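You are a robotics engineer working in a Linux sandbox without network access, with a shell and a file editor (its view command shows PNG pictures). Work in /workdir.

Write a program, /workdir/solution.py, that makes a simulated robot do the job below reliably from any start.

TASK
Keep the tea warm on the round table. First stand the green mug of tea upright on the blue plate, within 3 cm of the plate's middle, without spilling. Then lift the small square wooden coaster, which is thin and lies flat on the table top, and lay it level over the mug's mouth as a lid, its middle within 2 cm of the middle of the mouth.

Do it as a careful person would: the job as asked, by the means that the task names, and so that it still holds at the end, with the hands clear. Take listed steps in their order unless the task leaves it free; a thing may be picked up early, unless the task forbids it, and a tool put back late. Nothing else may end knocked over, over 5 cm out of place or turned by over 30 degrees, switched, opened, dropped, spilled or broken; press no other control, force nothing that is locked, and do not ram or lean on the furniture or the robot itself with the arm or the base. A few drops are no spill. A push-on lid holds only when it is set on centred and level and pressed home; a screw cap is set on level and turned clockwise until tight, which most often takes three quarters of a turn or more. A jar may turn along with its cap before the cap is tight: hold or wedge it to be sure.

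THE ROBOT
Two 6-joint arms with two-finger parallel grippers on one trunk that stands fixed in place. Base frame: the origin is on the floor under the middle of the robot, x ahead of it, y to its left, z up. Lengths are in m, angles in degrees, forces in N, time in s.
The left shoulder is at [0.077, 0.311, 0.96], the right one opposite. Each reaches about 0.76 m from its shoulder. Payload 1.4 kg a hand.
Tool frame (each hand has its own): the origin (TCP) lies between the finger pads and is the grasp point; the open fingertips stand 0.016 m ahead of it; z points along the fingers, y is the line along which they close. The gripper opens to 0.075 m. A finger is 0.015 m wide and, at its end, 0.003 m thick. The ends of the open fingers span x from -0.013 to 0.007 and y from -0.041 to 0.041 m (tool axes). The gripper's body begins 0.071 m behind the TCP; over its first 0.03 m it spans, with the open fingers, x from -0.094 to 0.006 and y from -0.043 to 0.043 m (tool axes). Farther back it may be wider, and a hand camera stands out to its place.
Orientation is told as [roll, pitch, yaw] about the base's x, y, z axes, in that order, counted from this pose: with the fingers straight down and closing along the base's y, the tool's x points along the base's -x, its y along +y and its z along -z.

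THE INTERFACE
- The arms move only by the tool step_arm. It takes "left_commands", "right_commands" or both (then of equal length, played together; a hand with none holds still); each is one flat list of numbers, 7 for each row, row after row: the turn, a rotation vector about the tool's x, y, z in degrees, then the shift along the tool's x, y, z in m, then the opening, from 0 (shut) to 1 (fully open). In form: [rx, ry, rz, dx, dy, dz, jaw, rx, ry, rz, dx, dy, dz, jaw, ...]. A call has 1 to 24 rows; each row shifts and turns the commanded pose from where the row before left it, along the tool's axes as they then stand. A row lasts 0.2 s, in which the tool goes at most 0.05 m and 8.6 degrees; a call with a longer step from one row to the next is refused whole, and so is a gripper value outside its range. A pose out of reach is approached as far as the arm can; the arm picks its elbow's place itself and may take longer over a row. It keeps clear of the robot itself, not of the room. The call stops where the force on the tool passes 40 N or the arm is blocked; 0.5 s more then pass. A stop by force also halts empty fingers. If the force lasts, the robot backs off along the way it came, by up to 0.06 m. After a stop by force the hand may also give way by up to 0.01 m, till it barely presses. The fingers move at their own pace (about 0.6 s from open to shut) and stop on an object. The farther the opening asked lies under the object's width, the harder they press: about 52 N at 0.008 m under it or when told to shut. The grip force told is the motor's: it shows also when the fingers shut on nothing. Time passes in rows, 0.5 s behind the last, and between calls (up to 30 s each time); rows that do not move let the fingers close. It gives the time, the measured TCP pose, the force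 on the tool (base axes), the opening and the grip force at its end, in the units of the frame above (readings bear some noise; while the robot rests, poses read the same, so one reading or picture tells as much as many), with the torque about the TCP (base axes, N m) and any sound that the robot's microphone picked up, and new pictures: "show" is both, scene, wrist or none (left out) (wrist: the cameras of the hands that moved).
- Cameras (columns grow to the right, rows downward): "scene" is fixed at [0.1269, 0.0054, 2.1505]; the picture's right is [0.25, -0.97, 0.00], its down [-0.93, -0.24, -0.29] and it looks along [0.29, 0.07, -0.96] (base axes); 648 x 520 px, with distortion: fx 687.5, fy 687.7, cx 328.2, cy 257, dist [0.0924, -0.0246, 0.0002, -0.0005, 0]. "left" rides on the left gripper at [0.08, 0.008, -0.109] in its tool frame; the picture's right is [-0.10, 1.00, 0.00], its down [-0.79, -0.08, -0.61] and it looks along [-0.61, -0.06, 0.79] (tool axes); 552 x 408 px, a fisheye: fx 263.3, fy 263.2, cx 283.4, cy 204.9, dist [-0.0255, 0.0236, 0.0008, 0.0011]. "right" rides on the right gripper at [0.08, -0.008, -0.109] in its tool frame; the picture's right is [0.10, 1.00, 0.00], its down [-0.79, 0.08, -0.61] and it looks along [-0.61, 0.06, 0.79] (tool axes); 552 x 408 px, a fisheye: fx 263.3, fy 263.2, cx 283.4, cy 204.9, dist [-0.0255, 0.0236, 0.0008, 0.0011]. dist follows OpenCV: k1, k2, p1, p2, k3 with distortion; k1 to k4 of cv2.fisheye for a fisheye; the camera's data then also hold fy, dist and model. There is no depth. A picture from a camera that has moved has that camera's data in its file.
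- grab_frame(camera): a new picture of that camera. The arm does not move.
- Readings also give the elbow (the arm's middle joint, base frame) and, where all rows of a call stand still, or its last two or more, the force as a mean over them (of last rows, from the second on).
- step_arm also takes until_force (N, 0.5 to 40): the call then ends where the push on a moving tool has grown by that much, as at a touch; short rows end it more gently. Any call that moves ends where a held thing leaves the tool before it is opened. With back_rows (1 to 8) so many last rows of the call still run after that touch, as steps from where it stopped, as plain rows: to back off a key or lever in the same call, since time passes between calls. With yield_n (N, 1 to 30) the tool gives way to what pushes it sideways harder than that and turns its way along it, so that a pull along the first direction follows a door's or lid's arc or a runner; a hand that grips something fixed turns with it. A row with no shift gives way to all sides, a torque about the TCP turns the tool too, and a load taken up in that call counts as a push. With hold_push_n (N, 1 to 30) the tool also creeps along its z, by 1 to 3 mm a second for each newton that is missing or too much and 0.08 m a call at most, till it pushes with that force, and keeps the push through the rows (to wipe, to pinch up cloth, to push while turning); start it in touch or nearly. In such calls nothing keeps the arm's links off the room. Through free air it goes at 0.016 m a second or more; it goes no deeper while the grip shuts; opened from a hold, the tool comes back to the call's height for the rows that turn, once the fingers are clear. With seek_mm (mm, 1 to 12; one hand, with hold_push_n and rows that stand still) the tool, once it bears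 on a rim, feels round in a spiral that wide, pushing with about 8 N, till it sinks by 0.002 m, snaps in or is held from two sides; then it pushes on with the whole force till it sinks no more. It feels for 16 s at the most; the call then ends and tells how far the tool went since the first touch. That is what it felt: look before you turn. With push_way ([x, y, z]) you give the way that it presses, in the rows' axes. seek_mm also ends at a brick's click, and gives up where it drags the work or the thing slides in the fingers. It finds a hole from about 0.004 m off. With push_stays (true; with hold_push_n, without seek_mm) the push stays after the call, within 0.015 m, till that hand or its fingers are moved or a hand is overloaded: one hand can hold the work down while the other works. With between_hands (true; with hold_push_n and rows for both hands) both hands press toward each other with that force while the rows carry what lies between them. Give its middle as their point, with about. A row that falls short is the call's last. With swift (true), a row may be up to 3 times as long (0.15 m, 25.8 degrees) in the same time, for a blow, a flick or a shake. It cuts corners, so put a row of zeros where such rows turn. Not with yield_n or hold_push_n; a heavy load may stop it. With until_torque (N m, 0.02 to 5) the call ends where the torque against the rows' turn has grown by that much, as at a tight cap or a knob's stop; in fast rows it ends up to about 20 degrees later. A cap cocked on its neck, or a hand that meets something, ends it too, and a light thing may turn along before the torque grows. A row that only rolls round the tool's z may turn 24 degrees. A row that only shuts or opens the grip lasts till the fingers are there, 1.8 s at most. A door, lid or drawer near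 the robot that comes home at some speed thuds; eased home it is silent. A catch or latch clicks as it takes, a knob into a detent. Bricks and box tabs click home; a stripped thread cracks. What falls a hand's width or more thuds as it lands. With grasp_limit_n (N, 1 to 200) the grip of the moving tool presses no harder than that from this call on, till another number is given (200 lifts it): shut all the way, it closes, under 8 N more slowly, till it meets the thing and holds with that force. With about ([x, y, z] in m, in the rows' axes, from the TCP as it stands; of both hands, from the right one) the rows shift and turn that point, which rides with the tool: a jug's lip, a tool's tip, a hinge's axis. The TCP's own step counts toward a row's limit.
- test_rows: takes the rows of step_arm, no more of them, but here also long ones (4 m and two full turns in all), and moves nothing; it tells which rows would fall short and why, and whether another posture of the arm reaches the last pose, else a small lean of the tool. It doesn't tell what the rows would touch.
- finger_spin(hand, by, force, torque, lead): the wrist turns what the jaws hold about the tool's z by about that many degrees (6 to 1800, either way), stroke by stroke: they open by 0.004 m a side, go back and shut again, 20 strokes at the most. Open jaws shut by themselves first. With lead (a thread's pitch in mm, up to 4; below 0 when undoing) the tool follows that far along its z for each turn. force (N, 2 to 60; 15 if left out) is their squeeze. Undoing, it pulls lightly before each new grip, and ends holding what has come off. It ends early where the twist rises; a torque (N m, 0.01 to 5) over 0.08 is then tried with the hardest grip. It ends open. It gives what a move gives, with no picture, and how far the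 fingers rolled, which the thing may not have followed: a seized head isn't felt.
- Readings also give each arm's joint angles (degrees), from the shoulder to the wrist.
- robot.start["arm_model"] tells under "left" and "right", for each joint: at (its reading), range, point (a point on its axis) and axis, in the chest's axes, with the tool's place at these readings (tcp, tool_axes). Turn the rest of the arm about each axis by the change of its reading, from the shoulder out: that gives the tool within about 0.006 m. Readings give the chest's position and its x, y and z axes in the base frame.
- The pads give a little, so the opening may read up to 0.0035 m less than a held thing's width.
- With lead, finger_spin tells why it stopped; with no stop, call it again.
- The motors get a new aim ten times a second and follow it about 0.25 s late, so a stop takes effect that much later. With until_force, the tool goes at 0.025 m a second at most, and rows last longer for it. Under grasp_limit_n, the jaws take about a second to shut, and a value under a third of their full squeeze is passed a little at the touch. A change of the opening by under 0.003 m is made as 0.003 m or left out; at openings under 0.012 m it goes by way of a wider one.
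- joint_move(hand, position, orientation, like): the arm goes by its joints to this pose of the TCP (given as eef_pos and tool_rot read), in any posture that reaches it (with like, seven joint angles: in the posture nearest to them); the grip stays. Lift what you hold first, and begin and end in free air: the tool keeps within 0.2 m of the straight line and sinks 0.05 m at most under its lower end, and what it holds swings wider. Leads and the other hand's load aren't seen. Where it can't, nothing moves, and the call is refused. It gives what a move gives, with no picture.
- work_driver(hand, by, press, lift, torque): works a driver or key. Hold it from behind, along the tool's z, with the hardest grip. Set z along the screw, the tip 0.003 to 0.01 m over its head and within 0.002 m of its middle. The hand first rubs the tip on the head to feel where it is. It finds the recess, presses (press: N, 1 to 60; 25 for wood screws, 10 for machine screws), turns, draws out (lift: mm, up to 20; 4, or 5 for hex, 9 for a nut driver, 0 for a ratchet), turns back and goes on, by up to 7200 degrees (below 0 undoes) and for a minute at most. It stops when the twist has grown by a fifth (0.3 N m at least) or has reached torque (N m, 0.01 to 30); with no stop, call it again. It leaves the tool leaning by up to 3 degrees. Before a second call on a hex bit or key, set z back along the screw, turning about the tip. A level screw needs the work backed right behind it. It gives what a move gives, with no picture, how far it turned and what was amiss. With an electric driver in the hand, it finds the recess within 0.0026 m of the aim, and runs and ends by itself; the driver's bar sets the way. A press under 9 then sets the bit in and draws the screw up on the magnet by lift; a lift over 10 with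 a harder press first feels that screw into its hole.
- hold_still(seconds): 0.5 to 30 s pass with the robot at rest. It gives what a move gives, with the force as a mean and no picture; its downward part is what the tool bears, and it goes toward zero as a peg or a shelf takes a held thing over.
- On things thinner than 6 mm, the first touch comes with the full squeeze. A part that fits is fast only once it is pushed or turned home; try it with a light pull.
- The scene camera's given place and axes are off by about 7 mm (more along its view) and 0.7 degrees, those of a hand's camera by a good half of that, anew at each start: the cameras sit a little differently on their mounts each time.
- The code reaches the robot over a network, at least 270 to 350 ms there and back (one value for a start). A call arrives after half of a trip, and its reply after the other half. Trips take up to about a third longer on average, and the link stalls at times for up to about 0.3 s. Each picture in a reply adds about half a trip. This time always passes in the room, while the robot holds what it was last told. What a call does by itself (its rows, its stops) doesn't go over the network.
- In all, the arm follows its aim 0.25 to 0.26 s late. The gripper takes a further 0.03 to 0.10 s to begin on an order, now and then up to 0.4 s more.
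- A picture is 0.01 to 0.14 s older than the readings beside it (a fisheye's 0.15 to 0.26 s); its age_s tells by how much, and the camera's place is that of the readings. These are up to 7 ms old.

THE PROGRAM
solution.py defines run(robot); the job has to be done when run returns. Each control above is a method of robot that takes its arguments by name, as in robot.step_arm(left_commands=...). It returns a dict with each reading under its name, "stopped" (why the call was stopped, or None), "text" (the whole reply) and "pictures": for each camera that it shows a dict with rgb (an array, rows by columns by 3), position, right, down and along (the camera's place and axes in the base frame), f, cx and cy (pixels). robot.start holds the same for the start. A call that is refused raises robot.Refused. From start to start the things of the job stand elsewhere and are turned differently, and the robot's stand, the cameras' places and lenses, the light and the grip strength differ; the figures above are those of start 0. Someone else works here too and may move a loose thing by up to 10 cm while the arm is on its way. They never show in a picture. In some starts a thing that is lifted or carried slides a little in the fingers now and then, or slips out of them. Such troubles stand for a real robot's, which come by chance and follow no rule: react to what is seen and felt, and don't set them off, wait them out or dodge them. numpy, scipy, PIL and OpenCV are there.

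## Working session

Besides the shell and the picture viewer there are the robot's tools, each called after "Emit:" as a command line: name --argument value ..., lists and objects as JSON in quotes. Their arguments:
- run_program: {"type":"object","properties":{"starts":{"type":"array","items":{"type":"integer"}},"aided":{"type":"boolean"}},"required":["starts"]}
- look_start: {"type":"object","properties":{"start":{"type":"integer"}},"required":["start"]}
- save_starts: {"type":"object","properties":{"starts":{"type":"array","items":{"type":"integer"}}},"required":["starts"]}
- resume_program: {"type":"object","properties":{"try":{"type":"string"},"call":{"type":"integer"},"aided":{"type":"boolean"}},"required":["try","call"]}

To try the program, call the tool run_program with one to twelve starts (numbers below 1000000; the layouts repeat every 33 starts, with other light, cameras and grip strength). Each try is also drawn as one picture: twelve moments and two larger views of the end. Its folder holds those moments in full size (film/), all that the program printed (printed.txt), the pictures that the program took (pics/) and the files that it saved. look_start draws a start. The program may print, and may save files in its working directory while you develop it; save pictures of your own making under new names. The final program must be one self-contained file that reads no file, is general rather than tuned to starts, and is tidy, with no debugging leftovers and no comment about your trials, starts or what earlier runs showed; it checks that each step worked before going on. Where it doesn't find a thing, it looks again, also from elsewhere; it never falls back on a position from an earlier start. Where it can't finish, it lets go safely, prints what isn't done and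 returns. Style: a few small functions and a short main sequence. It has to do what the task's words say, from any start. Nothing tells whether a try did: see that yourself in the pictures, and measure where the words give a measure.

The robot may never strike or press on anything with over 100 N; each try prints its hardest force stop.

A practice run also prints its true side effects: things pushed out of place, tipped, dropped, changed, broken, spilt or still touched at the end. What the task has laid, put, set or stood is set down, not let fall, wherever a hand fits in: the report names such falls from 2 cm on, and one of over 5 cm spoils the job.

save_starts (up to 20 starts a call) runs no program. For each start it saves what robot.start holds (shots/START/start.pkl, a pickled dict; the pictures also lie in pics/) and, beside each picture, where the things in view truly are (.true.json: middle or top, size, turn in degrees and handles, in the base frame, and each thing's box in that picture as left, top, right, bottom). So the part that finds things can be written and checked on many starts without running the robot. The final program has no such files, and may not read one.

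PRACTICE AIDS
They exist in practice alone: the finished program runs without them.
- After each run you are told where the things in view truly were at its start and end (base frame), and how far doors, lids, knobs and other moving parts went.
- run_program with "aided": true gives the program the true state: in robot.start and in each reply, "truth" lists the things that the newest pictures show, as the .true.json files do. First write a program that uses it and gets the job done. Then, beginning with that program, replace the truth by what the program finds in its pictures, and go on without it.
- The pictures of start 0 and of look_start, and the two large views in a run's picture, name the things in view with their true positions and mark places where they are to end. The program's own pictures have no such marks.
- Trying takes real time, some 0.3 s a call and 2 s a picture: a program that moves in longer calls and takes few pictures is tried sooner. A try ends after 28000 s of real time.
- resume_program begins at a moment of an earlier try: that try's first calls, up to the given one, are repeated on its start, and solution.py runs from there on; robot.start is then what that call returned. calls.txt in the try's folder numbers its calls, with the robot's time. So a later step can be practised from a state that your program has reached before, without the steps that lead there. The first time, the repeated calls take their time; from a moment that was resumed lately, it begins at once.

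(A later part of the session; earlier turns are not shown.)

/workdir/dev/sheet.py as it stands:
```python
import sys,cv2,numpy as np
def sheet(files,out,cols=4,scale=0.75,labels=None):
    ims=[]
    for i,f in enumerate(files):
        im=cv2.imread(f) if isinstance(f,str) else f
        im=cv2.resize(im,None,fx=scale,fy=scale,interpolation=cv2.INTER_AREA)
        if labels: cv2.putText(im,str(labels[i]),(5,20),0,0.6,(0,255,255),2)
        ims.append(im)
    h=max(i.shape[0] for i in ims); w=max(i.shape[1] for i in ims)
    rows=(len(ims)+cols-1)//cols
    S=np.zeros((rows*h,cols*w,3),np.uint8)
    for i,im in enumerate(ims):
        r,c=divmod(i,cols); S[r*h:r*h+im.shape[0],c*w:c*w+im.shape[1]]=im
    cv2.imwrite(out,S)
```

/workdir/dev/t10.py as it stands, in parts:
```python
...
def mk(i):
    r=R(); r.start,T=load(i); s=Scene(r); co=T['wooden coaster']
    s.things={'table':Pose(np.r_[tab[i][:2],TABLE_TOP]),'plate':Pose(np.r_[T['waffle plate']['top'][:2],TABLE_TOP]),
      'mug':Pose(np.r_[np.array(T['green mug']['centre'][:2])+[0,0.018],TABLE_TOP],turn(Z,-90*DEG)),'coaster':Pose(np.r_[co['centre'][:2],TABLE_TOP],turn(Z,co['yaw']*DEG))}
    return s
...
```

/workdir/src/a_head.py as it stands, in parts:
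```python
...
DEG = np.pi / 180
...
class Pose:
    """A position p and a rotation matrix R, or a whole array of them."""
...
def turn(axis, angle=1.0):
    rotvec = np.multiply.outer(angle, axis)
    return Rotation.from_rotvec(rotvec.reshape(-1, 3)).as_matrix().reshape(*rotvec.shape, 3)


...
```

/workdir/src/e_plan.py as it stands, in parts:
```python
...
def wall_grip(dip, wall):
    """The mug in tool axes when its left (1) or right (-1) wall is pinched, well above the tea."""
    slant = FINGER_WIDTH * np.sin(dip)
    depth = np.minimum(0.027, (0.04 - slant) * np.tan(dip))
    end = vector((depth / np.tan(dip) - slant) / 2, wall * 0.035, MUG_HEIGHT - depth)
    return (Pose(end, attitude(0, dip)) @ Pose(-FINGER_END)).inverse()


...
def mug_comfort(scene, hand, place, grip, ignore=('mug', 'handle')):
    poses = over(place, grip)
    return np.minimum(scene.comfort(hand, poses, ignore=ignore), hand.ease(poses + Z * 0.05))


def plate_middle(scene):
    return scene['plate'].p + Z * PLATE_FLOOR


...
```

```bash
cd /workdir; cat src/e_plan.py src/f_steps.py; cat dev/hooks.py build.sh
```

```text
# ---------------------------------------------------------------- planning

HEADINGS = np.arange(-180, 180, 5) * DEG
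PINCH_DIPS, LID_DIPS = np.arange(0, 17, 4) * DEG, np.arange(0, 7, 2) * DEG
PAD, PAD_FROM_MIDDLE = np.array([-0.0015, 0, 0.009]), 0.053


def wall_grip(dip, wall):
    """The mug in tool axes when its left (1) or right (-1) wall is pinched, well above the tea."""
    slant = FINGER_WIDTH * np.sin(dip)
    depth = np.minimum(0.027, (0.04 - slant) * np.tan(dip))
    end = vector((depth / np.tan(dip) - slant) / 2, wall * 0.035, MUG_HEIGHT - depth)
    return (Pose(end, attitude(0, dip)) @ Pose(-FINGER_END)).inverse()


def corner_grip(heading, roll):
    """The coaster in tool axes when level fingers pinch its corner; heading 0 runs along its diagonal."""
    pad = vector(1, 1, 0) * PAD_FROM_MIDDLE / np.sqrt(2) + Z * COASTER_THICK / 2
    return (Pose(pad, attitude(225 * DEG + heading, 0, roll)) @ Pose(-PAD)).inverse()


def over(place, grip):
    """Tool poses, one for each heading, that have the gripped thing upright at this place."""
    return Pose(place, turn(Z, HEADINGS)) @ grip.inverse().each()


def mug_comfort(scene, hand, place, grip, ignore=('mug', 'handle')):
    poses = over(place, grip)
    return np.minimum(scene.comfort(hand, poses, ignore=ignore), hand.ease(poses + Z * 0.05))


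def plate_middle(scene):
    return scene['plate'].p + Z * PLATE_FLOOR


def plan_mug(scene):
    """The hand and its pose to take the mug; if no hand reaches both mug and plate, one to bring it nearer."""
    dips = np.arange(25, 50, 3)[:, None] * DEG
    grips = wall_grip(dips, np.array([1, -1]))
    poses = over(scene['mug'].p, grips)
    take = np.array([mug_comfort(scene, hand, scene['mug'].p, grips, ['mug']) for hand in scene.hands])
    put = np.array([mug_comfort(scene, hand, plate_middle(scene), grips).max(-1, keepdims=True) for hand in scene.hands])
    turned = np.array([abs(hand.joints(poses)[0][..., 4]) for hand in scene.hands])
    scores = np.minimum(take, put) if np.minimum(take, put).max() > 0.8 else take
    side, *choice = peak(np.minimum(scores, 1.5) + dips[..., None] - 0.5 * turned)
    if scores[(side, *choice)] < 0.2:
        raise Setback('the mug is out of reach')
    return scene.hands[side], poses[tuple(choice)]


def plan_mug_place(scene, hand):
    """Where the held mug goes: on the plate, or else on a free place from which the other hand can bring it."""
    places = [plate_middle(scene)]
    if mug_comfort(scene, hand, places[0], hand.grip).max() < 0.2:
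        other = scene.hands[hand is scene.hands[0]]
        ring = scene['plate'].p + circle(PLATE_RADIUS + 0.075, 24)
        free = (scene.inset(ring) > 0.065) & (span(ring - scene['table'].p) > TRAY_RADIUS + 0.09) & (span(ring - scene['coaster'].p) > 0.13)
        places = sorted(ring[free], key=lambda place: -min(mug_comfort(scene, h, place, hand.grip).max() for h in (hand, other)))
    if not places:
        raise Setback('there is no place for the mug')
    poses = over(places[0], hand.grip)
    scores = mug_comfort(scene, hand, places[0], hand.grip) - 0.6 * abs(hand.joints(poses)[0][:, 4])
    return Pose(places[0], turn(Z, HEADINGS[scores.argmax()]))


def lid_grip(grip):
    """The point of the held coaster that goes over the mug's axis: a little aside, to make room for the lower finger."""
    tip = grip.inverse().place(finger(1, 0)[[0, 2]])
    nearest = tip[span(tip).argmin()]
    aside = np.clip(MUG_RADIUS + 0.009 - span(nearest), 0, 0.009)
    return grip @ Pose(-aside * level(bearing(nearest)))


def dipped(poses, point, dips):
    """Level tool poses with the fingers tipped down about this point of the tool, once for each dip."""
    pivots = poses.place(point)
    return Pose(pivots, turn(np.cross(Z, poses.R[..., 2]), dips)) @ (poses + -pivots)


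def lid_poses(scene, hand, grip):
    """Tool poses that have the held coaster on the mug's rim, and how well they suit."""
    poses = dipped(over(scene['mug'].p + Z * MUG_HEIGHT, lid_grip(grip)), PAD + Z * 0.09, LID_DIPS)
    comfort = np.minimum(scene.comfort(hand, poses), hand.ease(poses + (Z * 0.04 - poses.R[..., 2] * 0.03)))
    return poses, np.minimum(comfort, 1.2) + 0.02 * comfort - 5 * LID_DIPS[:, None]


def pinch_poses(scene, hand, grip, coasters):
    """Tool poses that pinch the corners of these coaster poses, and how well they suit."""
    poses = dipped(coasters.each() @ Pose(np.zeros(3), turn(Z, np.arange(4) * 90 * DEG)) @ grip.inverse(), PAD, PINCH_DIPS)
    back = poses + -0.045 * poses.R[..., 2]
    comfort = np.min([scene.comfort(hand, poses), hand.ease(back), hand.ease(back + Z * 0.08)], axis=0)
    return poses, np.minimum(comfort, 1.5) - abs(PINCH_DIPS - 8 * DEG)[:, None, None]


def pinch_ways(scene):
    """All ways to hold the coaster by a corner, with how well each could lay it on the mug."""
    grips = [corner_grip(heading, roll) for heading in np.arange(-75, 76, 7.5) * DEG for roll in (90 * DEG, -90 * DEG)]
    ways = [(hand, grip, lid_poses(scene, hand, grip)[1].max()) for hand in scene.hands for grip in grips]
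    return [way for way in ways if way[2] > 0]


def plan_pinch(scene):
    """The hand, its pose and its grip to pinch the coaster as it lies, or None if it has to be slid first."""
    best = 0.5, None
    for hand, grip, lay in pinch_ways(scene):
        poses, comfort = pinch_poses(scene, hand, grip, scene['coaster'][None])
        score = min(comfort.max(), lay + 0.3) + 0.1 * (comfort.max() + lay)
        if score > best[0]:
            dip, _, corner = peak(comfort)
            best = score, (hand, poses[dip, 0, corner], poses[0, 0, corner].inverse() @ scene['coaster'])
    return best[1]


def plan_edge(scene):
    """The place on the table's edge to slide the coaster to."""
    coaster, plate = scene['coaster'], scene['plate'].p
    outward = level(np.arange(130, 231, 2) * DEG)
    corner = abs(outward @ coaster.R).sum(-1) / np.sqrt(2)
    places = scene['table'].p + outward * (TABLE_RADIUS - np.clip(PAD_FROM_MIDDLE * corner - 0.023, 0.015, 0.026))[:, None]
    scores = np.max([np.minimum(pinch_poses(scene, hand, grip, Pose(places, coaster.R))[1].max((0, 2)), lay + 0.3)
                     for hand, grip, lay in pinch_ways(scene)], axis=0)
    past = span(np.linspace(coaster.p, places, 12)[2:] - plate).min(0)
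    scores = np.min([scores, (past - 0.135) / 0.02, (span(places - plate) - 0.16) / 0.015, np.full_like(past, 1.3)], axis=0)
    best = np.argmax(scores - 2 * span(places - coaster.p))
    if scores[best] < 0.3:
        raise Setback("no place on the table's edge suits the coaster")
    return places[best]


def plan_press(scene, edge):
    """The hand, and the ends of its way, to slide the coaster to the edge with a fingertip."""
    inward = (scene['table'].p - edge) / span(scene['table'].p - edge)
    ends = np.array([scene['coaster'].p, edge]) + 0.008 * inward + Z * COASTER_THICK
    dips = np.arange(35, 71, 5)[:, None, None] * DEG
    rolls = np.arange(-90, 91, 45)[:, None] * DEG
    poses = Pose(ends[:, None, None, None], attitude(HEADINGS, dips, rolls)) @ Pose(-FINGER_END)
    scores = np.array([np.minimum(scene.comfort(hand, poses + Z * 0.01, 0), hand.ease(poses + Z * 0.07)).min(0) for hand in scene.hands])
    turned = np.array([abs(hand.joints(poses)[0][..., 4]).max(0) for hand in scene.hands])
    side, *choice = peak(np.minimum(scores, 1) - 0.3 * (abs(rolls) + abs(dips - 60 * DEG) + turned))
    if scores[(side, *choice)] < 0.2:
        raise Setback('the coaster is out of reach')
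    return scene.hands[side], poses[(0, *choice)]


# ---------------------------------------------------------------- the steps

PRESS, CARRY_HEIGHT = 3.5, 0.04
LOOKOUTS = ((0.33, 0.43, 1.03, 20, 58), (0.30, 0.36, 1.12, 30, 75), (0.26, 0.45, 1.0, 35, 60))


def travel(scene, hand, goal):
    """Swing to a pose, as high over the things as they call for."""
    middles, radii, _ = hull(hand.opening)
    if hand.held:
        corners = hand.grip.place(body(hand.held)[0])
        middles, radii = np.vstack([middles, corners]), np.r_[radii, np.zeros(len(corners))]
    ends = Pose(np.array([hand.pose.p, goal.p, goal.p]), np.array([hand.pose.R, goal.R, goal.R]))
    for height in np.arange(TABLE_TOP, TABLE_TOP + 0.26, 0.02):
        stops = ends + np.outer(np.maximum(height - ends.p[:, 2], 0) * [1, 1, 0], Z)
        path = hand.forward(np.linspace(*hand.wanted(stops[:2]), 30)) + hand.error.p
        if (scene.room(path.each().place(middles)) - radii).min() > 0.03:
            break
    hand.trim = np.zeros(6)
    hand.drive(stops, 0.04)


def steer(scene, hand, goal, anchor, tolerance, pace=0.02):
    """Bring the hand, or the thing it holds, to a pose, looking after each move."""
    for _ in range(5):
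        hand.move(goal @ hand.grip.inverse() if hand.held else goal, pace)
        if anchor:
            scene.look(hand, anchor)
        rest = goal.inverse() @ (scene[hand.held] if hand.held else hand.pose)
        miss = max(np.linalg.norm(rest.p), 0.1 * np.linalg.norm(rotvec(rest.R)))
        if miss < tolerance:
            return
    if miss > 2 * tolerance:
        raise Setback(f'the {hand.side} hand stays {miss * 1000:.0f} mm off its goal')


def pinch(hand, name, grasp, grip, thickest, weight):
    """Shut the fingers, make sure that the thing is between them, and take its weight."""
    hand.open(0)
    if not 0.001 < hand.gap < thickest:
        raise Setback(f'the fingers have missed the {name}')
    hand.relax()
    hand.held, hand.grip, hand.taken_at = name, grip, grasp
    hand.bear(weight)


def set_down(scene, hand, goal, anchor):
    """Lower the held thing until it rests at its goal, and let go."""
    for height, tolerance in ((0.03, 0.007), (0.012, 0.004)):
        steer(scene, hand, goal + Z * height, anchor, tolerance)
    hand.move(hand.pose + Z * (goal.p[2] - scene[hand.held].p[2] - (0 if hand.load else 0.004)), 0.006, free=False)
    if hand.load:
        hand.bear(0.0)
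    scene.look(hand, anchor)
    hand.way_out = Z * 0.06 if hand.held == 'mug' else -0.06 * hand.pose.R[:, 2]
    scene.things[hand.held], hand.held = goal, None
    let_go(hand)


def let_go(hand):
    way_out, hand.way_out = hand.way_out, None
    hand.relax()
    if hand.gap > 0.001:
        hand.open(GRIP_OPENING)
    hand.move(hand.goal + way_out, 0.015, free=False)


def take_mug(scene):
    hand, grasp = plan_mug(scene)
    hand.opening = GRIP_OPENING
    travel(scene, hand, grasp + (Z * 0.08 - 0.04 * grasp.R[:, 2]))
    scene.look(hand, 'mug')
    hand.way_out = Z * 0.06
    steer(scene, hand, grasp + Z * 0.045, 'mug', 0.007)
    steer(scene, hand, grasp, 'mug', 0.004)
    pinch(hand, 'mug', grasp, grasp.inverse() @ scene['mug'], 0.02, MUG_WEIGHT)
    steer(scene, hand, scene['mug'] + Z * CARRY_HEIGHT, 'plate', 0.008, 0.01)
    return hand


def move_mug(scene):
    hand = scene.carrier or take_mug(scene)
    set_down(scene, hand, plan_mug_place(scene, hand), 'plate')


def slide_coaster(scene):
    """Press on the coaster with a fingertip and draw it, in ever shorter strokes, part way over the edge."""
    edge = plan_edge(scene)
    hand, touch = plan_press(scene, edge)
    hand.opening = 0
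    travel(scene, hand, touch + Z * 0.08)
    scene.look(hand, 'coaster')
    hand.way_out = Z * 0.06
    steer(scene, hand, touch + Z * 0.025, 'coaster', 0.006)
    hand.move(touch, 0.01, free=False)
    hand.bear(-PRESS)
    for _ in range(12):
        tip = hand.pose.place(FINGER_END)
        rest = edge - scene['coaster'].p
        if span(rest) < 0.012 and abs(scene.inset(scene['coaster'].p) - scene.inset(edge)) < 0.003:
            break
        if span(tip - scene['coaster'].p) > 0.035:
            raise Setback("the coaster doesn't follow the finger")
        hand.move(hand.goal + rest * min(0.8, 0.06 / span(rest)), 0.012, free=False)
        scene.things['coaster'] += (hand.pose.place(FINGER_END) - tip) * [1, 1, 0]
        scene.look(hand, 'table', loose='coaster')
    let_go(hand)


def take_coaster(scene):
    hand, grasp, grip = plan_pinch(scene)
    back = -0.04 * grasp.R[:, 2]
    hand.opening = GRIP_OPENING
    travel(scene, hand, grasp + back + Z * 0.1)
    scene.look(hand, 'coaster')
    hand.way_out = back
    steer(scene, hand, grasp + back + Z * 0.05, 'coaster', 0.006)
    steer(scene, hand, grasp + back + Z * 0.002, 'coaster', 0.005)
    steer(scene, hand, grasp + Z * 0.002, None, 0.003, 0.01)
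    pinch(hand, 'coaster', grasp, grip, 0.012, 0.0)
    hand.move(hand.goal + Z * 0.035, 0.01)
    hand.move(hand.goal + (Z * 0.015 - back * [1, 1, 0]), 0.015)
    scene.look(hand, 'table')
    return hand


def lay_lid(scene):
    hand = scene.carrier or take_coaster(scene)
    poses, comfort = lid_poses(scene, hand, hand.grip)
    rest = poses[peak(comfort)]
    travel(scene, hand, rest + Z * 0.05)
    scene.look(hand, 'mug')
    set_down(scene, hand, rest @ hand.grip, 'mug')
    scene.lidded = True


def withdraw(scene, lookout):
    """Clear the view: empty hands go off the table, a full one back over where it took its thing."""
    x, y, z, heading, dip = lookout
    for hand in scene.hands:
        if hand.held:
            travel(scene, hand, hand.taken_at + Z * 0.05)
            continue
        if hand.way_out is not None:
            let_go(hand)
        goal = Pose(vector(x, y * hand.outward, z), attitude(-heading * hand.outward * DEG, dip * DEG))
        if np.linalg.norm(goal.p - hand.goal.p) > 0.001:
            travel(scene, hand, goal)


def next_step(scene):
    if scene.carrier and scene.carrier.held == 'mug' or span(scene['mug'].p - scene['plate'].p) > 0.022:
        return move_mug
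    if scene.lidded:
        return None
    return lay_lid if scene.carrier or plan_pinch(scene) else slide_coaster


def run(robot):
    scene = Scene(robot)
    for _ in range(7):
        try:
            withdraw(scene, LOOKOUTS[0])
            scene.survey()
            step = next_step(scene)
            if step is None:
                print('Done: the mug stands on the plate with the coaster on it.')
                return
            step(scene)
        except (Setback, robot.Refused) as trouble:
            print('Setback:', trouble)


# ================= development hooks
import pickle, time, traceback
np.set_printoptions(precision=1, suppress=True, linewidth=200)
LOG, COUNT, MOVES = [], {}, []


class Proxy:
    def __init__(s, robot):
        s.r, s.n, s.start, s.Refused, s.last = robot, 0, robot.start, robot.Refused, robot.start
        s.truth = {t['name']: t for t in robot.start.get('truth', [])}

    def __getattr__(s, name):
        def call(**kw):
            s.n += 1
            r = getattr(s.r, name)(**kw)
            if 'time' in r: s.last = r
            for l in r.get('text', '').split('\n'):
                if 'out of reach' in l: print('      !!', s.n, l[:400])
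            s.truth.update({t['name']: t for t in r.get('truth', [])})
            for cam, p in (r.get('pictures') or {}).items():
                p['file'] = '%03d_%s' % (s.n, cam); p['k'] = COUNT[cam] = COUNT.get(cam, 0) + 1
            return r
        return call


def P(p): return (np.array(p.p), np.array(p.R))
def mm(v): return np.round(np.array(v) * 1000).astype(int)


_fit = fit
def fit(view, poses, doubts, reaches, pivot=None):
    out, sup = _fit(view, poses, doubts, reaches, pivot)
    LOG.append(dict(lens={k: v for k, v in view.lens.items() if k != 'rgb'}, cam=P(view.pose), clear=np.packbits(view.clear > 0.5),
                    poses={n: P(p) for n, p in poses.items()}, doubts=doubts, reaches=reaches, pivot=pivot,
                    out={n: P(p) for n, p in out.items()}, sup=sup, ctx=dict(CTX)))
    return out, sup


CTX = {}
_look = Scene.look
def look(s, hand, anchor, loose=None):
    n = len(LOG); before = hand.error
    CTX.update(side=hand.side, anchor=anchor, held=hand.held, gap=hand.gap, mount=P(hand.mount))
    try:
        return _look(s, hand, anchor, loose)
    finally:
        fs = LOG[n:]
        if fs:
            fs[0]['reading'] = P(hand.reading); fs[0]['truth'] = dict(s.robot.truth)
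        miss = hand.pose.p - hand.goal.p
        print('   look', fs and fs[0]['lens']['file'], anchor, 'err', mm(hand.error.p), rotvec(hand.error.R) / DEG, 'chg', mm(hand.error.p - before.p), 'miss', mm(miss), rotvec(hand.pose.R @ hand.goal.R.T) / DEG,
              '|'.join(' '.join('%s%d/%.2f' % (k[0], *v) for k, v in f['sup'].items()) for f in fs),
              ('held %s tilt %s grip %s' % (mm(s[hand.held].p), s[hand.held].R[:2, 2] / DEG, mm(hand.grip.p)) if hand.held else ''),
              ('inset %.1f' % (1000 * s.inset(s[loose].p)) if loose else ''))
        CTX.clear()
Scene.look = look

_play = Hand.play
def play(s, aims=(), pace=0.03, rest=0, show='none'):
    a0, m0 = s.aim, s.joints(s.reading)[0]
    try:
        _play(s, aims, pace, rest, show)
    finally:
        MOVES.append(dict(n=s.robot.n, side=s.side, a0=a0, m0=m0, a1=s.aim, m1=s.joints(s.reading)[0], load=s.load, brace=s.bracing(s.aim), pace=pace, aims=np.array(aims), held=s.held, who=traceback.extract_stack()[-3].name))
        if show == 'none':
            r = s.reply; st = [f.name for f in traceback.extract_stack()[:-1]]
            print('%3d t%.0f' % (s.robot.n, r['time']), s.side[0], '/'.join(st[st.index('_run') + 1 if '_run' in st else -3:][-3:]), mm(s.pose.p), 'miss', mm(s.pose.p - s.goal.p), 'F', r[s.side + '_wrist_force'], 'gap %.4f' % s.gap, 'trim', s.trim / DEG, r['stopped'] or '', 'q', s.joints(s.reading)[0] / DEG,
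                  *[l for l in r['text'].split('\n') if ':' not in l or not l.startswith(('time', 'left', 'right', 'chest'))])
Hand.play = play

_survey = Scene.survey
def survey(s):
    n = len(LOG)
    try:
        _survey(s)
    finally:
        print('SURVEY', {k: (mm(v.p).tolist(), round(float(bearing(v.R[:, 0]) / DEG))) for k, v in s.things.items()}, 'inset', 'coaster' in s.things and mm(s.inset(s['coaster'].p)),
              ' '.join('%s%d/%.2f' % (k[0], *v) for f in LOG[n:] for k, v in f['sup'].items()))
        if s.robot.truth: print('TRUTH', {k: (t.get('centre', t.get('top')), t.get('yaw'), t.get('tilt')) for k, t in s.robot.truth.items() if k in ('green mug', 'waffle plate', 'wooden coaster')})
Scene.survey = survey

_run = run
def run(robot):
    t0 = time.process_time()
    try:
        _run(Proxy(robot))
    finally:
        print('cpu %.0f s' % (time.process_time() - t0))
        pickle.dump(MOVES, open('moves.pkl', 'wb'))
        pickle.dump(LOG, open('log.pkl', 'wb'))
#!/bin/bash
cd /workdir; cat src/[a-z]_*.py > solution.py; [ "$1" = final ] || cat dev/hooks.py >> solution.py; python3 -m py_compile solution.py && wc -l solution.py
```

```bash
cd /workdir; cat dev/t10.py; cat dev/lib.py; grep -v "^ *[0-9]* t" runs/015_start9/printed.txt | cut -c1-230 | head -50; cat dev/t16.py
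```

```text
import sys,time,pickle; sys.path.insert(0,'dev')
from geo import load
exec(''.join(open('src/'+f).read() for f in ('a_head.py','b_vision.py','c_hand.py','d_scene.py','e_plan.py')))
np.set_printoptions(precision=3,suppress=True,linewidth=200)
tab=pickle.load(open('dev/tab.pkl','rb'))
class R: pass
def att(p):
    z=p.R[:,2]; return np.round([bearing(z)/DEG,-np.arcsin(z[2])/DEG,np.arctan2(p.R[2,1],-p.R[2,0])/DEG]).astype(int)
def mk(i):
    r=R(); r.start,T=load(i); s=Scene(r); co=T['wooden coaster']
    s.things={'table':Pose(np.r_[tab[i][:2],TABLE_TOP]),'plate':Pose(np.r_[T['waffle plate']['top'][:2],TABLE_TOP]),
      'mug':Pose(np.r_[np.array(T['green mug']['centre'][:2])+[0,0.018],TABLE_TOP],turn(Z,-90*DEG)),'coaster':Pose(np.r_[co['centre'][:2],TABLE_TOP],turn(Z,co['yaw']*DEG))}
    return s
if __name__=='__main__':
  for i in map(int,sys.argv[1:]) if sys.argv[1:] else range(33):
    s=mk(i); t0=time.time(); out=f'{i:2d} '
    try:
        for k in range(3):
            h,p=plan_mug(s); h.grip=p.inverse()@s['mug']; d=plan_mug_place(s,h); q=d@h.grip.inverse()
            out+=f"{h.side[0]}{att(p)[:2]}>{att(q)[0]} {s.comfort(h,p,ignore=['mug']):.1f}/{s.comfort(h,q,ignore=['mug','handle']):.1f} "
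            s.things['mug']=d
            if span(d.p-s['plate'].p)<0.01: break
        e=plan_edge(s); h,p=plan_press(s,e)
        out+=f"| edge {e[:2]} m{s.inset(e)*1000:.0f} d{span(e-s['coaster'].p):.2f} {h.side[0]}{att(p)} {h.ease(p):.1f}"
        s.things['coaster']=Pose(e,s['coaster'].R); h,p,g=plan_pinch(s); ps,c=lid_poses(s,h,g); q=ps[peak(c)]
        out+=f" | {h.side[0]}{att(p)} {s.comfort(h,p):.1f} q{np.round(h.joints(p)[0][3:5]/DEG)} > {att(q)[:2]} {c.max():.1f} q{np.round(h.joints(q)[0][3:5]/DEG)}"
    except Exception as e: out+=repr(e)
    print(out,'%.1fs'%(time.time()-t0))
import sys,time,pickle,glob,os; sys.path.insert(0,'/workdir/dev')
from sheet import sheet
exec(''.join(open(f).read() for f in sorted(glob.glob('/workdir/src/[a-z]_*.py'))))
np.set_printoptions(precision=1,suppress=True,linewidth=220)
def mm(v): return np.round(np.array(v)*1000,1)
def rundir(n):
    a,*b=str(n).split('_'); return glob.glob('/workdir/runs/%03d_start%s'%(int(a),b[0] if b else '*'))[0]
def logs(n): return pickle.load(open(rundir(n)+'/log.pkl','rb'))
import json,functools
@functools.lru_cache(None)
def picindex(n,cam):
    return sorted(glob.glob('%s/pics/*_%s.png'%(rundir(n),cam)))
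def picfile(n,f):
    cam=f['lens']['file'].split('_')[1]
    if 'k' in f['lens']: return picindex(n,cam)[f['lens']['k']]
    names=sorted({g['lens']['file'] for g in logs(n) if g['lens']['file'].endswith(cam)})
    return picindex(n,cam)[1+names.index(f['lens']['file'])]
def mkview(n,f,mask=True):
    rgb=cv2.imread(picfile(n,f))[...,::-1]
    v=View({**f['lens'],'rgb':rgb}); v.pose=Pose(*f['cam'])
    if mask: v.clear=np.float32(np.unpackbits(f['clear'])[:v.clear.size].reshape(v.clear.shape))
    return v
def poses_of(d): return {k:Pose(*p) for k,p in d.items()}
def draw(v,poses,im=None,S=2,colour=None):
    if im is None:
        im=np.float32(v.lens['rgb'][...,::-1]); im[v.clear<0.5]=im[v.clear<0.5]*0.75+[30,0,20]
        im=cv2.resize(np.uint8(im),None,fx=S,fy=S,interpolation=cv2.INTER_CUBIC)
    keep=v.pose; v.pose=poses.get('camera',v.pose)
    for name,p in poses.items():
        if name=='camera': continue
        pts,pull,miss,w,sh=match(v,name,p,3)
        for px,m,ww,s in zip(v.pixels(pts),miss,w,sh):
            if s>0 and np.all(abs(px)<2000):
                cv2.circle(im,tuple(np.int32((px+0.5)*S-0.5)),1,colour or ((0,255,0) if ww>0.5*s and abs(m)<1.5 else (0,0,255)),-1)
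    v.pose=keep
    return im
SURVEY {'table': ([1011, -6, 780], 0), 'plate': ([730, -66, 780], 0), 'mug': ([641, 182, 780], -90), 'coaster': ([573, -278, 780], 83)} inset 73 t322/0.96 p75/1.00 m24/0.88 c42/0.88
TRUTH {'green mug': ([0.642, 0.15, 0.826], -90.0, 0), 'waffle plate': ([0.73, -0.082, 0.786], -100.0, None), 'wooden coaster': ([0.573, -0.295, 0.783], 173.0, 0)}
   look 005_left mug err [-12  25   3] [ 2.1 -2.6 -4.4] chg [-12  25   3] miss [-15  25   5] [ 2.  -2.6 -4.6] t108/0.46 p63/0.97 m111/0.90 c2/0.16|t119/0.49 p65/1.00 m94/0.77 c6/0.32  
   look 007_left mug err [-12  26   1] [ 1.9 -2.2 -4.3] chg [ 0  0 -2] miss [1 1 0] [-0.2  0.  -0.1] t117/0.73 p61/0.96 m90/0.67 c0/0.00|t117/0.73 p62/0.96 m90/0.68 c0/0.00  
   look 009_left mug err [-12  26   2] [ 1.9 -2.3 -4.1] chg [0 0 1] miss [0 1 1] [-0.  -0.   0.3] t114/0.91 p49/0.96 m79/0.71 c0/0.00|t115/0.91 p50/0.99 m79/0.72 c0/0.00  
   look 014_left plate err [-17  20  -2] [ 1.9 -2.1 -3.2] chg [-6 -6 -4] miss [ -9  -5 -18] [0.5 1.8 1.1] t114/0.73 p58/1.00 c0/0.00|t117/0.76 p57/1.00 c0/0.00|m75/0.78|m64/0.90 held [642 171 803] tilt [-1.1 -0.5] grip [ 42 -40  7
   look 016_left plate err [-19  17  -1] [ 1.9 -2.5 -3.2] chg [-2 -3  0] miss [-3 -3  4] [-0.  -0.5 -0. ] t135/0.76 p56/1.00 c0/0.00|t135/0.76 p56/1.01 c0/0.00|m74/0.77|m73/0.77 held [639 179 824] tilt [-0.5 -0. ] grip [ 42 -40  7
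   look 018_left plate err [-12  26   1] [ 1.5 -1.5 -4.8] chg [8 9 2] miss [8 5 9] [-0.5  0.7 -1.8] t143/0.70 p14/0.70 c21/0.48|t145/0.72 p14/0.72 c21/0.48|m74/0.78|m74/0.78 held [585  27 819] tilt [0.7 0.6] grip [ 42 -40  70] 
   look 020_left plate err [-12  25   0] [ 1.5 -1.1 -4.9] chg [ 0  0 -1] miss [ -2   1 -12] [ 0.6  1.2 -0.3] t163/0.77 p8/0.56 c20/0.49|t165/0.78 p8/0.56 c21/0.50|m74/0.77|m73/0.77 held [575  24 797] tilt [ 1.1 -0.7] grip [ 42 -40
   look 022_left plate err [-12  25   0] [ 1.7 -1.2 -4.9] chg [0 0 0] miss [0 1 0] [0.  0.1 0.1] t162/0.80 p12/0.78 c21/0.50|t160/0.79 p12/0.78 c21/0.49|m74/0.77|m73/0.76 held [579  22 810] tilt [0.  0.1] grip [ 42 -40  70] 
   look 024_left plate err [-12  25   1] [ 1.6 -1.2 -4.8] chg [1 0 1] miss [-2  1  1] [0.2 0.  0.3] t156/0.76 p9/0.79 c21/0.52|t158/0.77 p9/0.79 c20/0.51|m74/0.77|m74/0.77 held [577  24 793] tilt [-0.2 -0.5] grip [ 42 -40  70] 
   look 027_left plate err [-12  24   2] [ 1.4 -1.4 -4.8] chg [ 0 -1  1] miss [0 0 3] [-0.1 -0.2  0. ] t152/0.79 p9/1.00 c23/0.61|t150/0.78 p9/1.00 c23/0.61|m72/0.76|m72/0.75 held [578  23 783] tilt [-0.4 -0.3] grip [ 42 -40  70] 
SURVEY {'table': ([1011, -6, 780], 0), 'plate': ([730, -66, 780], 0), 'mug': ([578, 21, 780], -69), 'coaster': ([573, -278, 780], 83)} inset 73 p75/1.00 m26/0.92 c43/0.89
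TRUTH {'green mug': ([0.585, -0.01, 0.826], -71.0, 0), 'waffle plate': ([0.73, -0.082, 0.786], -100.0, None), 'wooden coaster': ([0.573, -0.295, 0.783], 173.0, 0)}
   look 034_left mug err [-10  23   1] [ 1.8 -2.8 -4.6] chg [ 2 -1 -1] miss [-2 -1  1] [ 0.3 -1.4 -0.1] t130/0.59 p55/0.75 m84/0.74 c28/0.67|t127/0.58 p55/0.75 m87/0.77 c28/0.67  
   look 036_left mug err [-10  22   1] [ 1.9 -2.8 -4.7] chg [ 0 -1  0] miss [ 1 -3  5] [-0.  -0.7 -0.3] t94/0.64 p40/0.68 m74/0.59 c20/0.45|t92/0.63 p40/0.69 m74/0.59 c20/0.46  
   look 038_left mug err [-9 23 -1] [ 1.5 -3.  -4.8] chg [ 1  0 -1] miss [-2  2 -4] [-0.2  0.2  0.2] t67/0.64 p12/0.88 m53/0.67 c17/0.41|t66/0.62 p12/0.89 m53/0.67 c17/0.42  
   look 040_left mug err [-8 23 -1] [ 1.4 -3.  -4.8] chg [1 1 0] miss [ 1  1 -2] [ 0.   0.2 -0.1] t64/0.58 p14/0.88 m59/0.72 c17/0.40|t63/0.57 p14/0.88 m58/0.71 c17/0.40  
   look 045_left plate err [-10  26   1] [ 2.  -2.4 -4.8] chg [-2  3  2] miss [-5  5 -9] [1.2 2.  0.1] t88/0.63 p19/0.89 c18/0.43|t88/0.63 p18/0.83 c18/0.43|m70/0.94|m69/0.94 held [581  20 812] tilt [-0.3 -2. ] grip [ 47 -38  67] 
   look 047_left plate err [-11  26   2] [ 2.  -2.4 -4.9] chg [-1  0  1] miss [-3  0 -4] [ 0.6  0.3 -0.1] t94/0.69 p20/0.92 c19/0.46|t94/0.69 p20/0.92 c19/0.46|m69/0.94|m69/0.93 held [575  21 815] tilt [-0.4  0.3] grip [ 47 -39  6
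   look 049_left plate err [-11  27   1] [ 2.  -1.9 -4.7] chg [ 0  1 -1] miss [1 1 5] [-0.1 -0.1 -0. ] t110/0.71 p11/0.69 c23/0.52|t109/0.70 p11/0.73 c23/0.52|m72/0.97|m72/0.97 held [580  23 815] tilt [-0.3  0.3] grip [ 47 -39  69
   look 051_left plate err [-11  27   1] [ 2.  -1.9 -4.7] chg [0 0 0] miss [-2  2  2] [0.1 0.2 0.1] t103/0.68 p7/0.77 c22/0.49|t103/0.67 p7/0.75 c22/0.49 held [580  23 815] tilt [-0.3  0.3] grip [ 47 -39  69] 
Setback: the left hand doesn't see the plate where it was
SURVEY {'table': ([1011, -6, 780], 0), 'plate': ([730, -66, 780], 0), 'mug': ([580, 23, 815], -60), 'coaster': ([573, -278, 780], 83)} inset 73 p72/0.99 c42/0.89
TRUTH {'green mug': ([0.597, -0.02, 0.869], -54.0, 3), 'waffle plate': ([0.73, -0.082, 0.786], -100.0, None), 'wooden coaster': ([0.573, -0.295, 0.783], 173.0, 0)}
   look 055_left plate err [-11  27   1] [ 1.8 -1.7 -4.8] chg [0 0 0] miss [-5  3 -6] [ 0.7  1.4 -0.1] t116/0.74 p8/0.70 c21/0.48|t116/0.74 p8/0.70 c21/0.48|m82/0.84|m81/0.84 held [573  25 804] tilt [ 0.7 -0.1] grip [ 46 -39  69] 
   look 057_left plate err [-11  27   2] [ 1.9 -1.8 -4.8] chg [0 0 0] miss [0 1 2] [-0.1 -0.1 -0.1] t111/0.71 p10/0.65 c23/0.52|t111/0.71 p10/0.65 c23/0.52|m83/0.86|m83/0.86 held [579  22 812] tilt [-0.1  0.1] grip [ 46 -39  69] 
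   look 059_left plate err [-11  27   2] [ 1.9 -1.8 -4.8] chg [0 0 0] miss [-1  0 -2] [0.4 0.1 0.2] t107/0.69 p6/1.17 c20/0.45|t107/0.69 p6/1.16 c21/0.47 held [579  22 812] tilt [-0.1  0.1] grip [ 46 -39  69] 
Setback: the left hand doesn't see the plate where it was
SURVEY {'table': ([1011, -6, 780], 0), 'plate': ([730, -66, 780], 0), 'mug': ([579, 22, 812], -60), 'coaster': ([573, -278, 780], 83)} inset 73 p72/0.99 c42/0.87
TRUTH {'green mug': ([0.595, -0.022, 0.863], -54.0, 2), 'waffle plate': ([0.73, -0.082, 0.786], -100.0, None), 'wooden coaster': ([0.573, -0.295, 0.783], 173.0, 0)}
   look 063_left plate err [-10  27   2] [ 1.8 -1.7 -4.8] chg [1 0 0] miss [-1  1  2] [ 0.3 -0.  -0.1] t115/0.77 p10/0.70 c23/0.52|t115/0.77 p10/0.70 c23/0.52|m83/0.85|m83/0.85 held [578  23 812] tilt [-0.1 -0.2] grip [ 46 -39  70
   look 065_left plate err [-10  27   2] [ 1.8 -1.7 -4.8] chg [0 0 0] miss [-3  2 -6] [0.5 0.9 0.1] t110/0.69 p1/1.00 c21/0.49|t110/0.69 p1/1.00 c21/0.48 held [578  23 812] tilt [-0.1 -0.2] grip [ 46 -39  70] 
Setback: the left hand doesn't see the plate where it was
SURVEY {'table': ([1011, -6, 780], 0), 'plate': ([730, -66, 780], 0), 'mug': ([578, 23, 812], -60), 'coaster': ([573, -278, 780], 83)} inset 73 p72/1.00 c42/0.87
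TRUTH {'green mug': ([0.597, -0.022, 0.865], -54.0, 3), 'waffle plate': ([0.73, -0.082, 0.786], -100.0, None), 'wooden coaster': ([0.573, -0.295, 0.783], 173.0, 0)}
   look 069_left plate err [-10  27   2] [ 1.8 -1.7 -4.8] chg [0 0 0] miss [-6  4 -7] [ 1.1  1.4 -0.1] t126/0.73 p6/0.87 c21/0.48|t128/0.74 p6/0.87 c21/0.48 held [578  23 812] tilt [-0.1 -0.2] grip [ 46 -39  70] 
Setback: the left hand doesn't see the plate where it was
SURVEY {'table': ([1011, -6, 780], 0), 'plate': ([730, -66, 780], 0), 'mug': ([578, 23, 812], -60), 'coaster': ([573, -278, 780], 83)} inset 73 p72/0.99 c42/0.88
TRUTH {'green mug': ([0.596, -0.021, 0.859], -54.0, 3), 'waffle plate': ([0.73, -0.082, 0.786], -100.0, None), 'wooden coaster': ([0.573, -0.295, 0.783], 173.0, 0)}
   look 073_left plate err [-11  27   2] [ 1.8 -1.6 -4.9] chg [0 0 0] miss [-5  3 -5] [ 0.7  1.1 -0.2] t123/0.72 p8/0.77 c22/0.50|t123/0.72 p8/0.77 c22/0.50|m82/0.84|m82/0.84 held [573  25 804] tilt [ 0.7 -0.6] grip [ 45 -39  70] 
   look 075_left plate err [-11  26   2] [ 1.9 -1.8 -4.9] chg [ 0 -1  0] miss [-1  0  1] [ 0.2  0.  -0.1] t114/0.69 p10/0.67 c22/0.50|t114/0.69 p10/0.67 c22/0.50|m82/0.84|m82/0.84 held [578  22 810] tilt [ 0.1 -0.1] grip [ 45 -40 
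   look 077_left plate err [-11  26   2] [ 1.9 -1.8 -4.9] chg [0 0 0] miss [-2  1 -1] [ 0.2  0.1 -0. ] t112/0.71 p7/1.08 c22/0.50|t113/0.71 p7/0.94 c22/0.50 held [578  22 810] tilt [ 0.1 -0.1] grip [ 45 -40  70] 
Setback: the left hand doesn't see the plate where it was
SURVEY {'table': ([1011, -6, 780], 0), 'plate': ([730, -66, 780], 0), 'mug': ([578, 22, 810], -60), 'coaster': ([573, -278, 780], 83)} inset 73 p72/0.99 c42/0.87
TRUTH {'green mug': ([0.596, -0.021, 0.862], -54.0, 3), 'waffle plate': ([0.73, -0.082, 0.786], -100.0, None), 'wooden coaster': ([0.573, -0.295, 0.783], 173.0, 0)}
   look 081_left plate err [-11  27   2] [ 1.8 -1.7 -4.8] chg [0 1 0] miss [-2  3  0] [0.1 0.3 0.1] t115/0.69 p8/0.66 c21/0.48|t115/0.69 p8/0.66 c21/0.48|m82/0.84|m82/0.84 held [577  25 810] tilt [ 0.1 -0.1] grip [ 45 -40  71] 
   look 083_left plate err [-11  27   2] [ 1.8 -1.7 -4.8] chg [0 0 0] miss [-2  1 -3] [0.3 0.5 0. ] t114/0.71 p1/1.00 c22/0.50|t113/0.70 p1/1.00 c22/0.50 held [577  25 810] tilt [ 0.1 -0.1] grip [ 45 -40  71] 
Setback: the left hand doesn't see the plate where it was
cpu 7 s
import sys; sys.path.insert(0,'/workdir/dev')
from lib import *
import lib
from geo import load
class R: pass
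V=[]
def add(pic,side,Rm,tag):
    v=View(pic); v.pose=Pose(np.array([0.08,0.008 if side=='left' else -0.008,-0.109]),Rm); v.tag=tag
    for k in ('table','plate','coaster'): del v.colour[k]
    V.append(v)
done=set()
for d in sorted(glob.glob('runs/016_*')):
    done.add(int(d.split('start')[1]))
    for side,pic,p,Rr,gap in pickle.load(open(d+'/cal.pkl','rb')):
        add(pic,side,Rr.T@View(pic).pose.R,d[-7:]+side)
for i in range(33):
    if i in done: continue
    r=R(); r.start,T=load(i); add(r.start['pictures']['right'],'right',Hand(r,'right').mount.R,str(i))
def cal(v,reach=NEAR):
    return fit(v,{'fingers':Pose(np.zeros(3))},{'fingers':doubt(),'camera':doubt(0.004,0.004,0.25,0.25)},reach)
F=np.array([[-50,37.5,-45],[-27,37.5,-15],[-3,37.5,16],[7,38.5,16],[7,41.5,2],[7,45,-12],[7,51,-25],[7,59,-38],[7,65,-50]])/1000
free=[(0,0),(1,0),(2,0),(3,2),(4,1),(5,1),(6,1),(7,1),(8,1)]
def setF(F): lib.OPEN_FINGER=F
for it in range(6):
    setF(F); n=len(free); A=[];b=[]; offs=[]
    for k,v in enumerate(V):
        p,s=cal(v); keep=v.pose; v.pose=p['camera']; off=p['camera'].p-keep.p; offs.append(off)
        pts,pull,miss,w,sh=match(v,'fingers',p['fingers'],3)
        J=[]
        for (i,j) in free:
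            G=F.copy(); G[i,j]+=1e-4; setF(G); q=np.vstack([o[1] for o in outlines('fingers',Z)]); setF(F)
            J.append(((q-pts)/1e-4*pull).sum(1))
        row=np.zeros((len(pts),n+3*len(V))); row[:,:n]=np.array(J).T; row[:,n+3*k:n+3*k+3]=-pull
        ww=np.sqrt(w/(1+miss**2))[:,None]; A.append(row*ww); b.append(miss*ww[:,0])
        pr=np.zeros((3,n+3*len(V))); pr[:,n+3*k:n+3*k+3]=np.eye(3)/0.001; A.append(pr); b.append(-off/0.001)
        v.pose=keep
    pr=np.zeros((n,n+3*len(V))); pr[:,:n]=np.eye(n)/0.005; A.append(pr); b.append(np.zeros(n))
    x=np.linalg.lstsq(np.vstack(A),np.concatenate(b),rcond=None)[0]
    for (i,j),d in zip(free,x): F[i,j]+=d
    print(mm(x[:n]),'mean',mm(np.mean(offs,0)),'sd',mm(np.std(offs,0)))
print(mm(F).tolist()); setF(F)
ims=[]
for v in V:
    p,s=cal(v); p2,s2=cal(v,FAR[1:]); print(v.tag,mm(p['camera'].p-v.pose.p),rotvec(p['camera'].R@v.pose.R.T)/DEG,'%.2f'%s['fingers'][1],mm(p2['camera'].p-p['camera'].p))
    if len(ims)<8: ims.append(draw(v,p,S=3)[3*130:3*330,3*100:3*460])
sheet(ims,'dev/a.png',2,0.75)
```

```bash
cd /workdir; cat > dev/t17.py <<'E'
import sys; sys.path.insert(0,'dev')
from t10 import *
for i in range(33):
    s=mk(i)
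    dips = np.arange(25, 50, 3)[:, None] * DEG
    grips = wall_grip(dips, np.array([1, -1]))
    take = np.array([mug_comfort(s, hand, s['mug'].p, grips, ['mug']) for hand in s.hands])
    put = np.array([mug_comfort(s, hand, plate_middle(s), grips).max(-1, keepdims=True) for hand in s.hands])
    print(i,'mug',s['mug'].p[:2],'plate',s['plate'].p[:2],'co',s['coaster'].p[:2],'take',take.max((1,2,3)),'put',put.max((1,2,3)),'both',np.minimum(take,put).max((1,2,3)))
E
python3 dev/t17.py
```

```text
0 mug [0.674 0.185] plate [ 0.61  -0.043] co [ 0.55  -0.285] take [ 2.868 -2.101] put [2.145 2.788] both [ 2.145 -2.101]
1 mug [0.537 0.248] plate [0.63  0.005] co [ 0.543 -0.203] take [4.121 0.096] put [2.157 2.148] both [2.157 0.096]
2 mug [0.625 0.222] plate [ 0.577 -0.009] co [ 0.627 -0.217] take [ 3.512 -1.58 ] put [2.797 3.081] both [ 2.797 -1.58 ]
3 mug [0.616 0.239] plate [0.525 0.003] co [ 0.548 -0.19 ] take [ 3.611 -1.782] put [3.7   3.585] both [ 3.348 -1.782]
4 mug [0.626 0.234] plate [ 0.577 -0.002] co [ 0.614 -0.174] take [ 3.511 -1.927] put [2.876 2.956] both [ 2.876 -1.927]
5 mug [0.67  0.157] plate [ 0.538 -0.058] co [ 0.637 -0.294] take [ 2.865 -1.302] put [2.935 3.822] both [ 2.529 -1.302]
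6 mug [0.6   0.205] plate [ 0.539 -0.011] co [ 0.586 -0.264] take [ 3.79  -0.408] put [3.386 3.419] both [ 3.385 -0.408]
7 mug [0.622 0.284] plate [0.516 0.016] co [ 0.582 -0.242] take [ 3.512 -3.204] put [3.783 3.593] both [ 3.193 -3.204]
8 mug [0.565 0.283] plate [0.526 0.031] co [ 0.553 -0.209] take [ 3.87  -1.656] put [3.782 3.385] both [ 3.743 -1.656]
9 mug [0.642 0.168] plate [ 0.73  -0.082] co [ 0.573 -0.295] take [ 3.326 -0.696] put [-1.703  0.91 ] both [-1.703 -0.696]
10 mug [0.621 0.126] plate [ 0.574 -0.106] co [ 0.579 -0.316] take [3.496 0.969] put [2.05 3.76] both [2.05  0.969]
11 mug [0.662 0.133] plate [ 0.557 -0.102] co [ 0.661 -0.316] take [ 2.868 -0.492] put [2.234 3.85 ] both [ 2.234 -0.492]
12 mug [0.561 0.226] plate [ 0.546 -0.056] co [ 0.593 -0.24 ] take [3.998 0.106] put [2.797 3.771] both [2.797 0.106]
13 mug [0.55  0.271] plate [0.578 0.038] co [ 0.626 -0.16 ] take [ 4.087 -0.92 ] put [3.109 2.581] both [ 3.109 -0.92 ]
14 mug [0.63  0.288] plate [0.654 0.011] co [ 0.64  -0.244] take [ 3.496 -3.534] put [1.833 1.812] both [ 1.833 -3.534]
15 mug [0.56  0.261] plate [ 0.559 -0.074] co [ 0.611 -0.244] take [ 3.992 -0.882] put [2.478 3.763] both [ 2.478 -0.882]
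16 mug [0.592 0.258] plate [ 0.502 -0.013] co [ 0.512 -0.256] take [ 3.801 -1.645] put [3.775 4.144] both [ 3.464 -1.645]
17 mug [0.607 0.156] plate [ 0.65 -0.07] co [ 0.667 -0.251] take [3.62  0.655] put [1.226 2.459] both [1.226 0.655]
18 mug [0.562 0.218] plate [ 0.491 -0.047] co [ 0.562 -0.262] take [3.997 0.301] put [3.66  4.206] both [3.654 0.301]
19 mug [0.511 0.213] plate [ 0.616 -0.098] co [ 0.565 -0.284] take [4.152 1.626] put [1.495 3.087] both [1.495 1.626]
20 mug [0.471 0.203] plate [ 0.591 -0.034] co [ 0.597 -0.251] take [4.133 1.897] put [2.47  3.058] both [2.47  1.897]
21 mug [0.565 0.184] plate [ 0.617 -0.024] co [ 0.51  -0.276] take [3.991 1.155] put [2.152 2.481] both [2.152 1.155]
22 mug [0.575 0.236] plate [0.666 0.038] co [ 0.578 -0.194] take [ 3.858 -0.562] put [1.848 1.322] both [ 1.848 -0.562]
23 mug [0.637 0.188] plate [ 0.672 -0.013] co [ 0.549 -0.225] take [ 3.478 -1.046] put [1.488 1.644] both [ 1.488 -1.046]
24 mug [0.663 0.255] plate [0.657 0.005] co [ 0.659 -0.189] take [ 3.18  -3.565] put [1.821 1.812] both [ 1.821 -3.565]
25 mug [0.697 0.218] plate [ 0.618 -0.087] co [ 0.638 -0.271] take [ 2.606 -3.62 ] put [1.523 2.934] both [ 1.523 -3.62 ]
26 mug [0.688 0.241] plate [0.562 0.018] co [ 0.604 -0.246] take [ 2.852 -3.923] put [3.274 3.047] both [ 2.571 -3.923]
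27 mug [0.58  0.238] plate [ 0.601 -0.013] co [ 0.654 -0.224] take [ 4.094 -0.751] put [2.475 2.778] both [ 2.475 -0.751]
28 mug [0.622 0.297] plate [0.491 0.054] co [ 0.498 -0.175] take [ 3.509 -3.57 ] put [4.212 3.488] both [ 3.231 -3.57 ]
29 mug [0.613 0.185] plate [ 0.644 -0.11 ] co [ 0.689 -0.34 ] take [ 3.615 -0.258] put [0.55  2.745] both [ 0.55  -0.258]
30 mug [0.684 0.19 ] plate [ 0.553 -0.082] co [ 0.635 -0.292] take [ 2.85  -2.525] put [2.478 3.78 ] both [ 2.478 -2.525]
31 mug [0.648 0.25 ] plate [ 0.691 -0.048] co [ 0.663 -0.248] take [ 3.326 -2.993] put [0.279 1.505] both [ 0.279 -2.993]
32 mug [0.548 0.175] plate [ 0.545 -0.067] co [ 0.571 -0.275] take [4.108 1.692] put [2.785 3.781] both [2.785 1.691]
```

```bash
cd /workdir; cat > dev/t18.py <<'E'
import sys; sys.path.insert(0,'dev')
from t10 import *
s=mk(9)
dips = np.arange(25, 50, 3)[:, None] * DEG
grips = wall_grip(dips, np.array([1, -1]))
L,Rr=s.hands
for yaw in range(-180,180,30):
    s.things['mug']=Pose(np.array([0.578,0.021,0.78]),turn(Z,yaw*DEG))
    take = mug_comfort(s, Rr, s['mug'].p, grips, ['mug']); put=mug_comfort(s, Rr, plate_middle(s), grips).max(-1, keepdims=True)
    print(yaw,take.max(),np.minimum(take,put).max())
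print(put[...,0].T)
print(take.max(-1).T)
E
python3 dev/t18.py; grep -n "SURVEY\|move_mug\|take_mug" runs/015_start9/printed.txt | cut -c1-200 | head
```

```text
-180 2.0370306410701806 0.9097250895399123
-150 1.9855825650585202 0.9097250895399123
-120 2.0246964518605934 0.9097250895399123
-90 2.539896196399507 0.9097250895399123
-60 2.999928918036987 0.9097250895399123
-30 3.182929702254812 0.9097250895399123
0 3.182929702254812 0.9097250895399123
30 3.182929702254812 0.9097250895399123
60 3.182929702254812 0.9097250895399123
90 3.182646678533163 0.9097250895399123
120 3.1249799990170857 0.9097250895399123
150 2.6179629581231216 0.9097250895399123
[[ 0.908  0.532  0.134 -0.283 -0.715 -1.156 -1.609 -2.058 -2.517]
 [ 0.91   0.534  0.137 -0.279 -0.711 -1.157 -1.612 -2.06  -2.517]]
[[1.816 1.899 1.906 1.731 1.65  1.554 1.516 1.169 0.871]
 [2.291 2.553 2.618 2.356 2.229 2.22  2.07  1.639 1.173]]
3:SURVEY {'table': ([1011, -6, 780], 0), 'plate': ([730, -66, 780], 0), 'mug': ([641, 182, 780], -90), 'coaster': ([573, -278, 780], 83)} inset 73 t322/0.96 p75/1.00 m24/0.88 c42/0.88
5:  4 t10 l take_mug/travel/drive [618 222 975] miss [-3  0  2] F [-8.2, 1.3, -3.0] gap 0.0400 trim [0. 0. 0. 0. 0. 0.]  q [ -7.6  39.3 -30.3 130.   -1.8   1.9]
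11: 10 t20 l take_mug/pinch/open [647 217 863] miss [1 0 0] F [0.9, -0.4, 2.3] gap 0.0070 trim [-0.1  0.1  0.1  0.   0.  -0.1]  q [-10.3  56.6 -35.7 120.    1.2  -5.1]
12: 11 t22 l take_mug/pinch/relax [647 217 863] miss [0 0 0] F [-3.0, 0.5, 0.1] gap 0.0070 trim [0. 0. 0. 0. 0. 0.]  q [-10.2  56.7 -36.2 120.4   1.1  -5.1]
33:SURVEY {'table': ([1011, -6, 780], 0), 'plate': ([730, -66, 780], 0), 'mug': ([578, 21, 780], -69), 'coaster': ([573, -278, 780], 83)} inset 73 p75/1.00 m26/0.92 c43/0.89
35: 33 t62 l take_mug/travel/drive [565  64 973] miss [-3  0  2] F [0.9, -0.4, 1.3] gap 0.0400 trim [0. 0. 0. 0. 0. 0.]  q [-27.2  41.  -31.3 127.    3.2  -6.2]
43: 41 t75 l take_mug/pinch/open [595  51 862] miss [ 1 -2 -1] F [0.9, -0.1, 1.7] gap 0.0066 trim [ 0.   0.2  0.  -0.3 -0.1 -0. ]  q [-26.7  53.  -28.2 113.1   1.8  -6.7]
44: 42 t76 l take_mug/pinch/relax [594  51 862] miss [0 0 0] F [0.6, -1.0, -0.4] gap 0.0066 trim [0. 0. 0. 0. 0. 0.]  q [-26.7  53.  -28.3 113.2   1.8  -6.8]
56:SURVEY {'table': ([1011, -6, 780], 0), 'plate': ([730, -66, 780], 0), 'mug': ([580, 23, 815], -60), 'coaster': ([573, -278, 780], 83)} inset 73 p72/0.99 c42/0.89
66:SURVEY {'table': ([1011, -6, 780], 0), 'plate': ([730, -66, 780], 0), 'mug': ([579, 22, 812], -60), 'coaster': ([573, -278, 780], 83)} inset 73 p72/0.99 c42/0.87
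```

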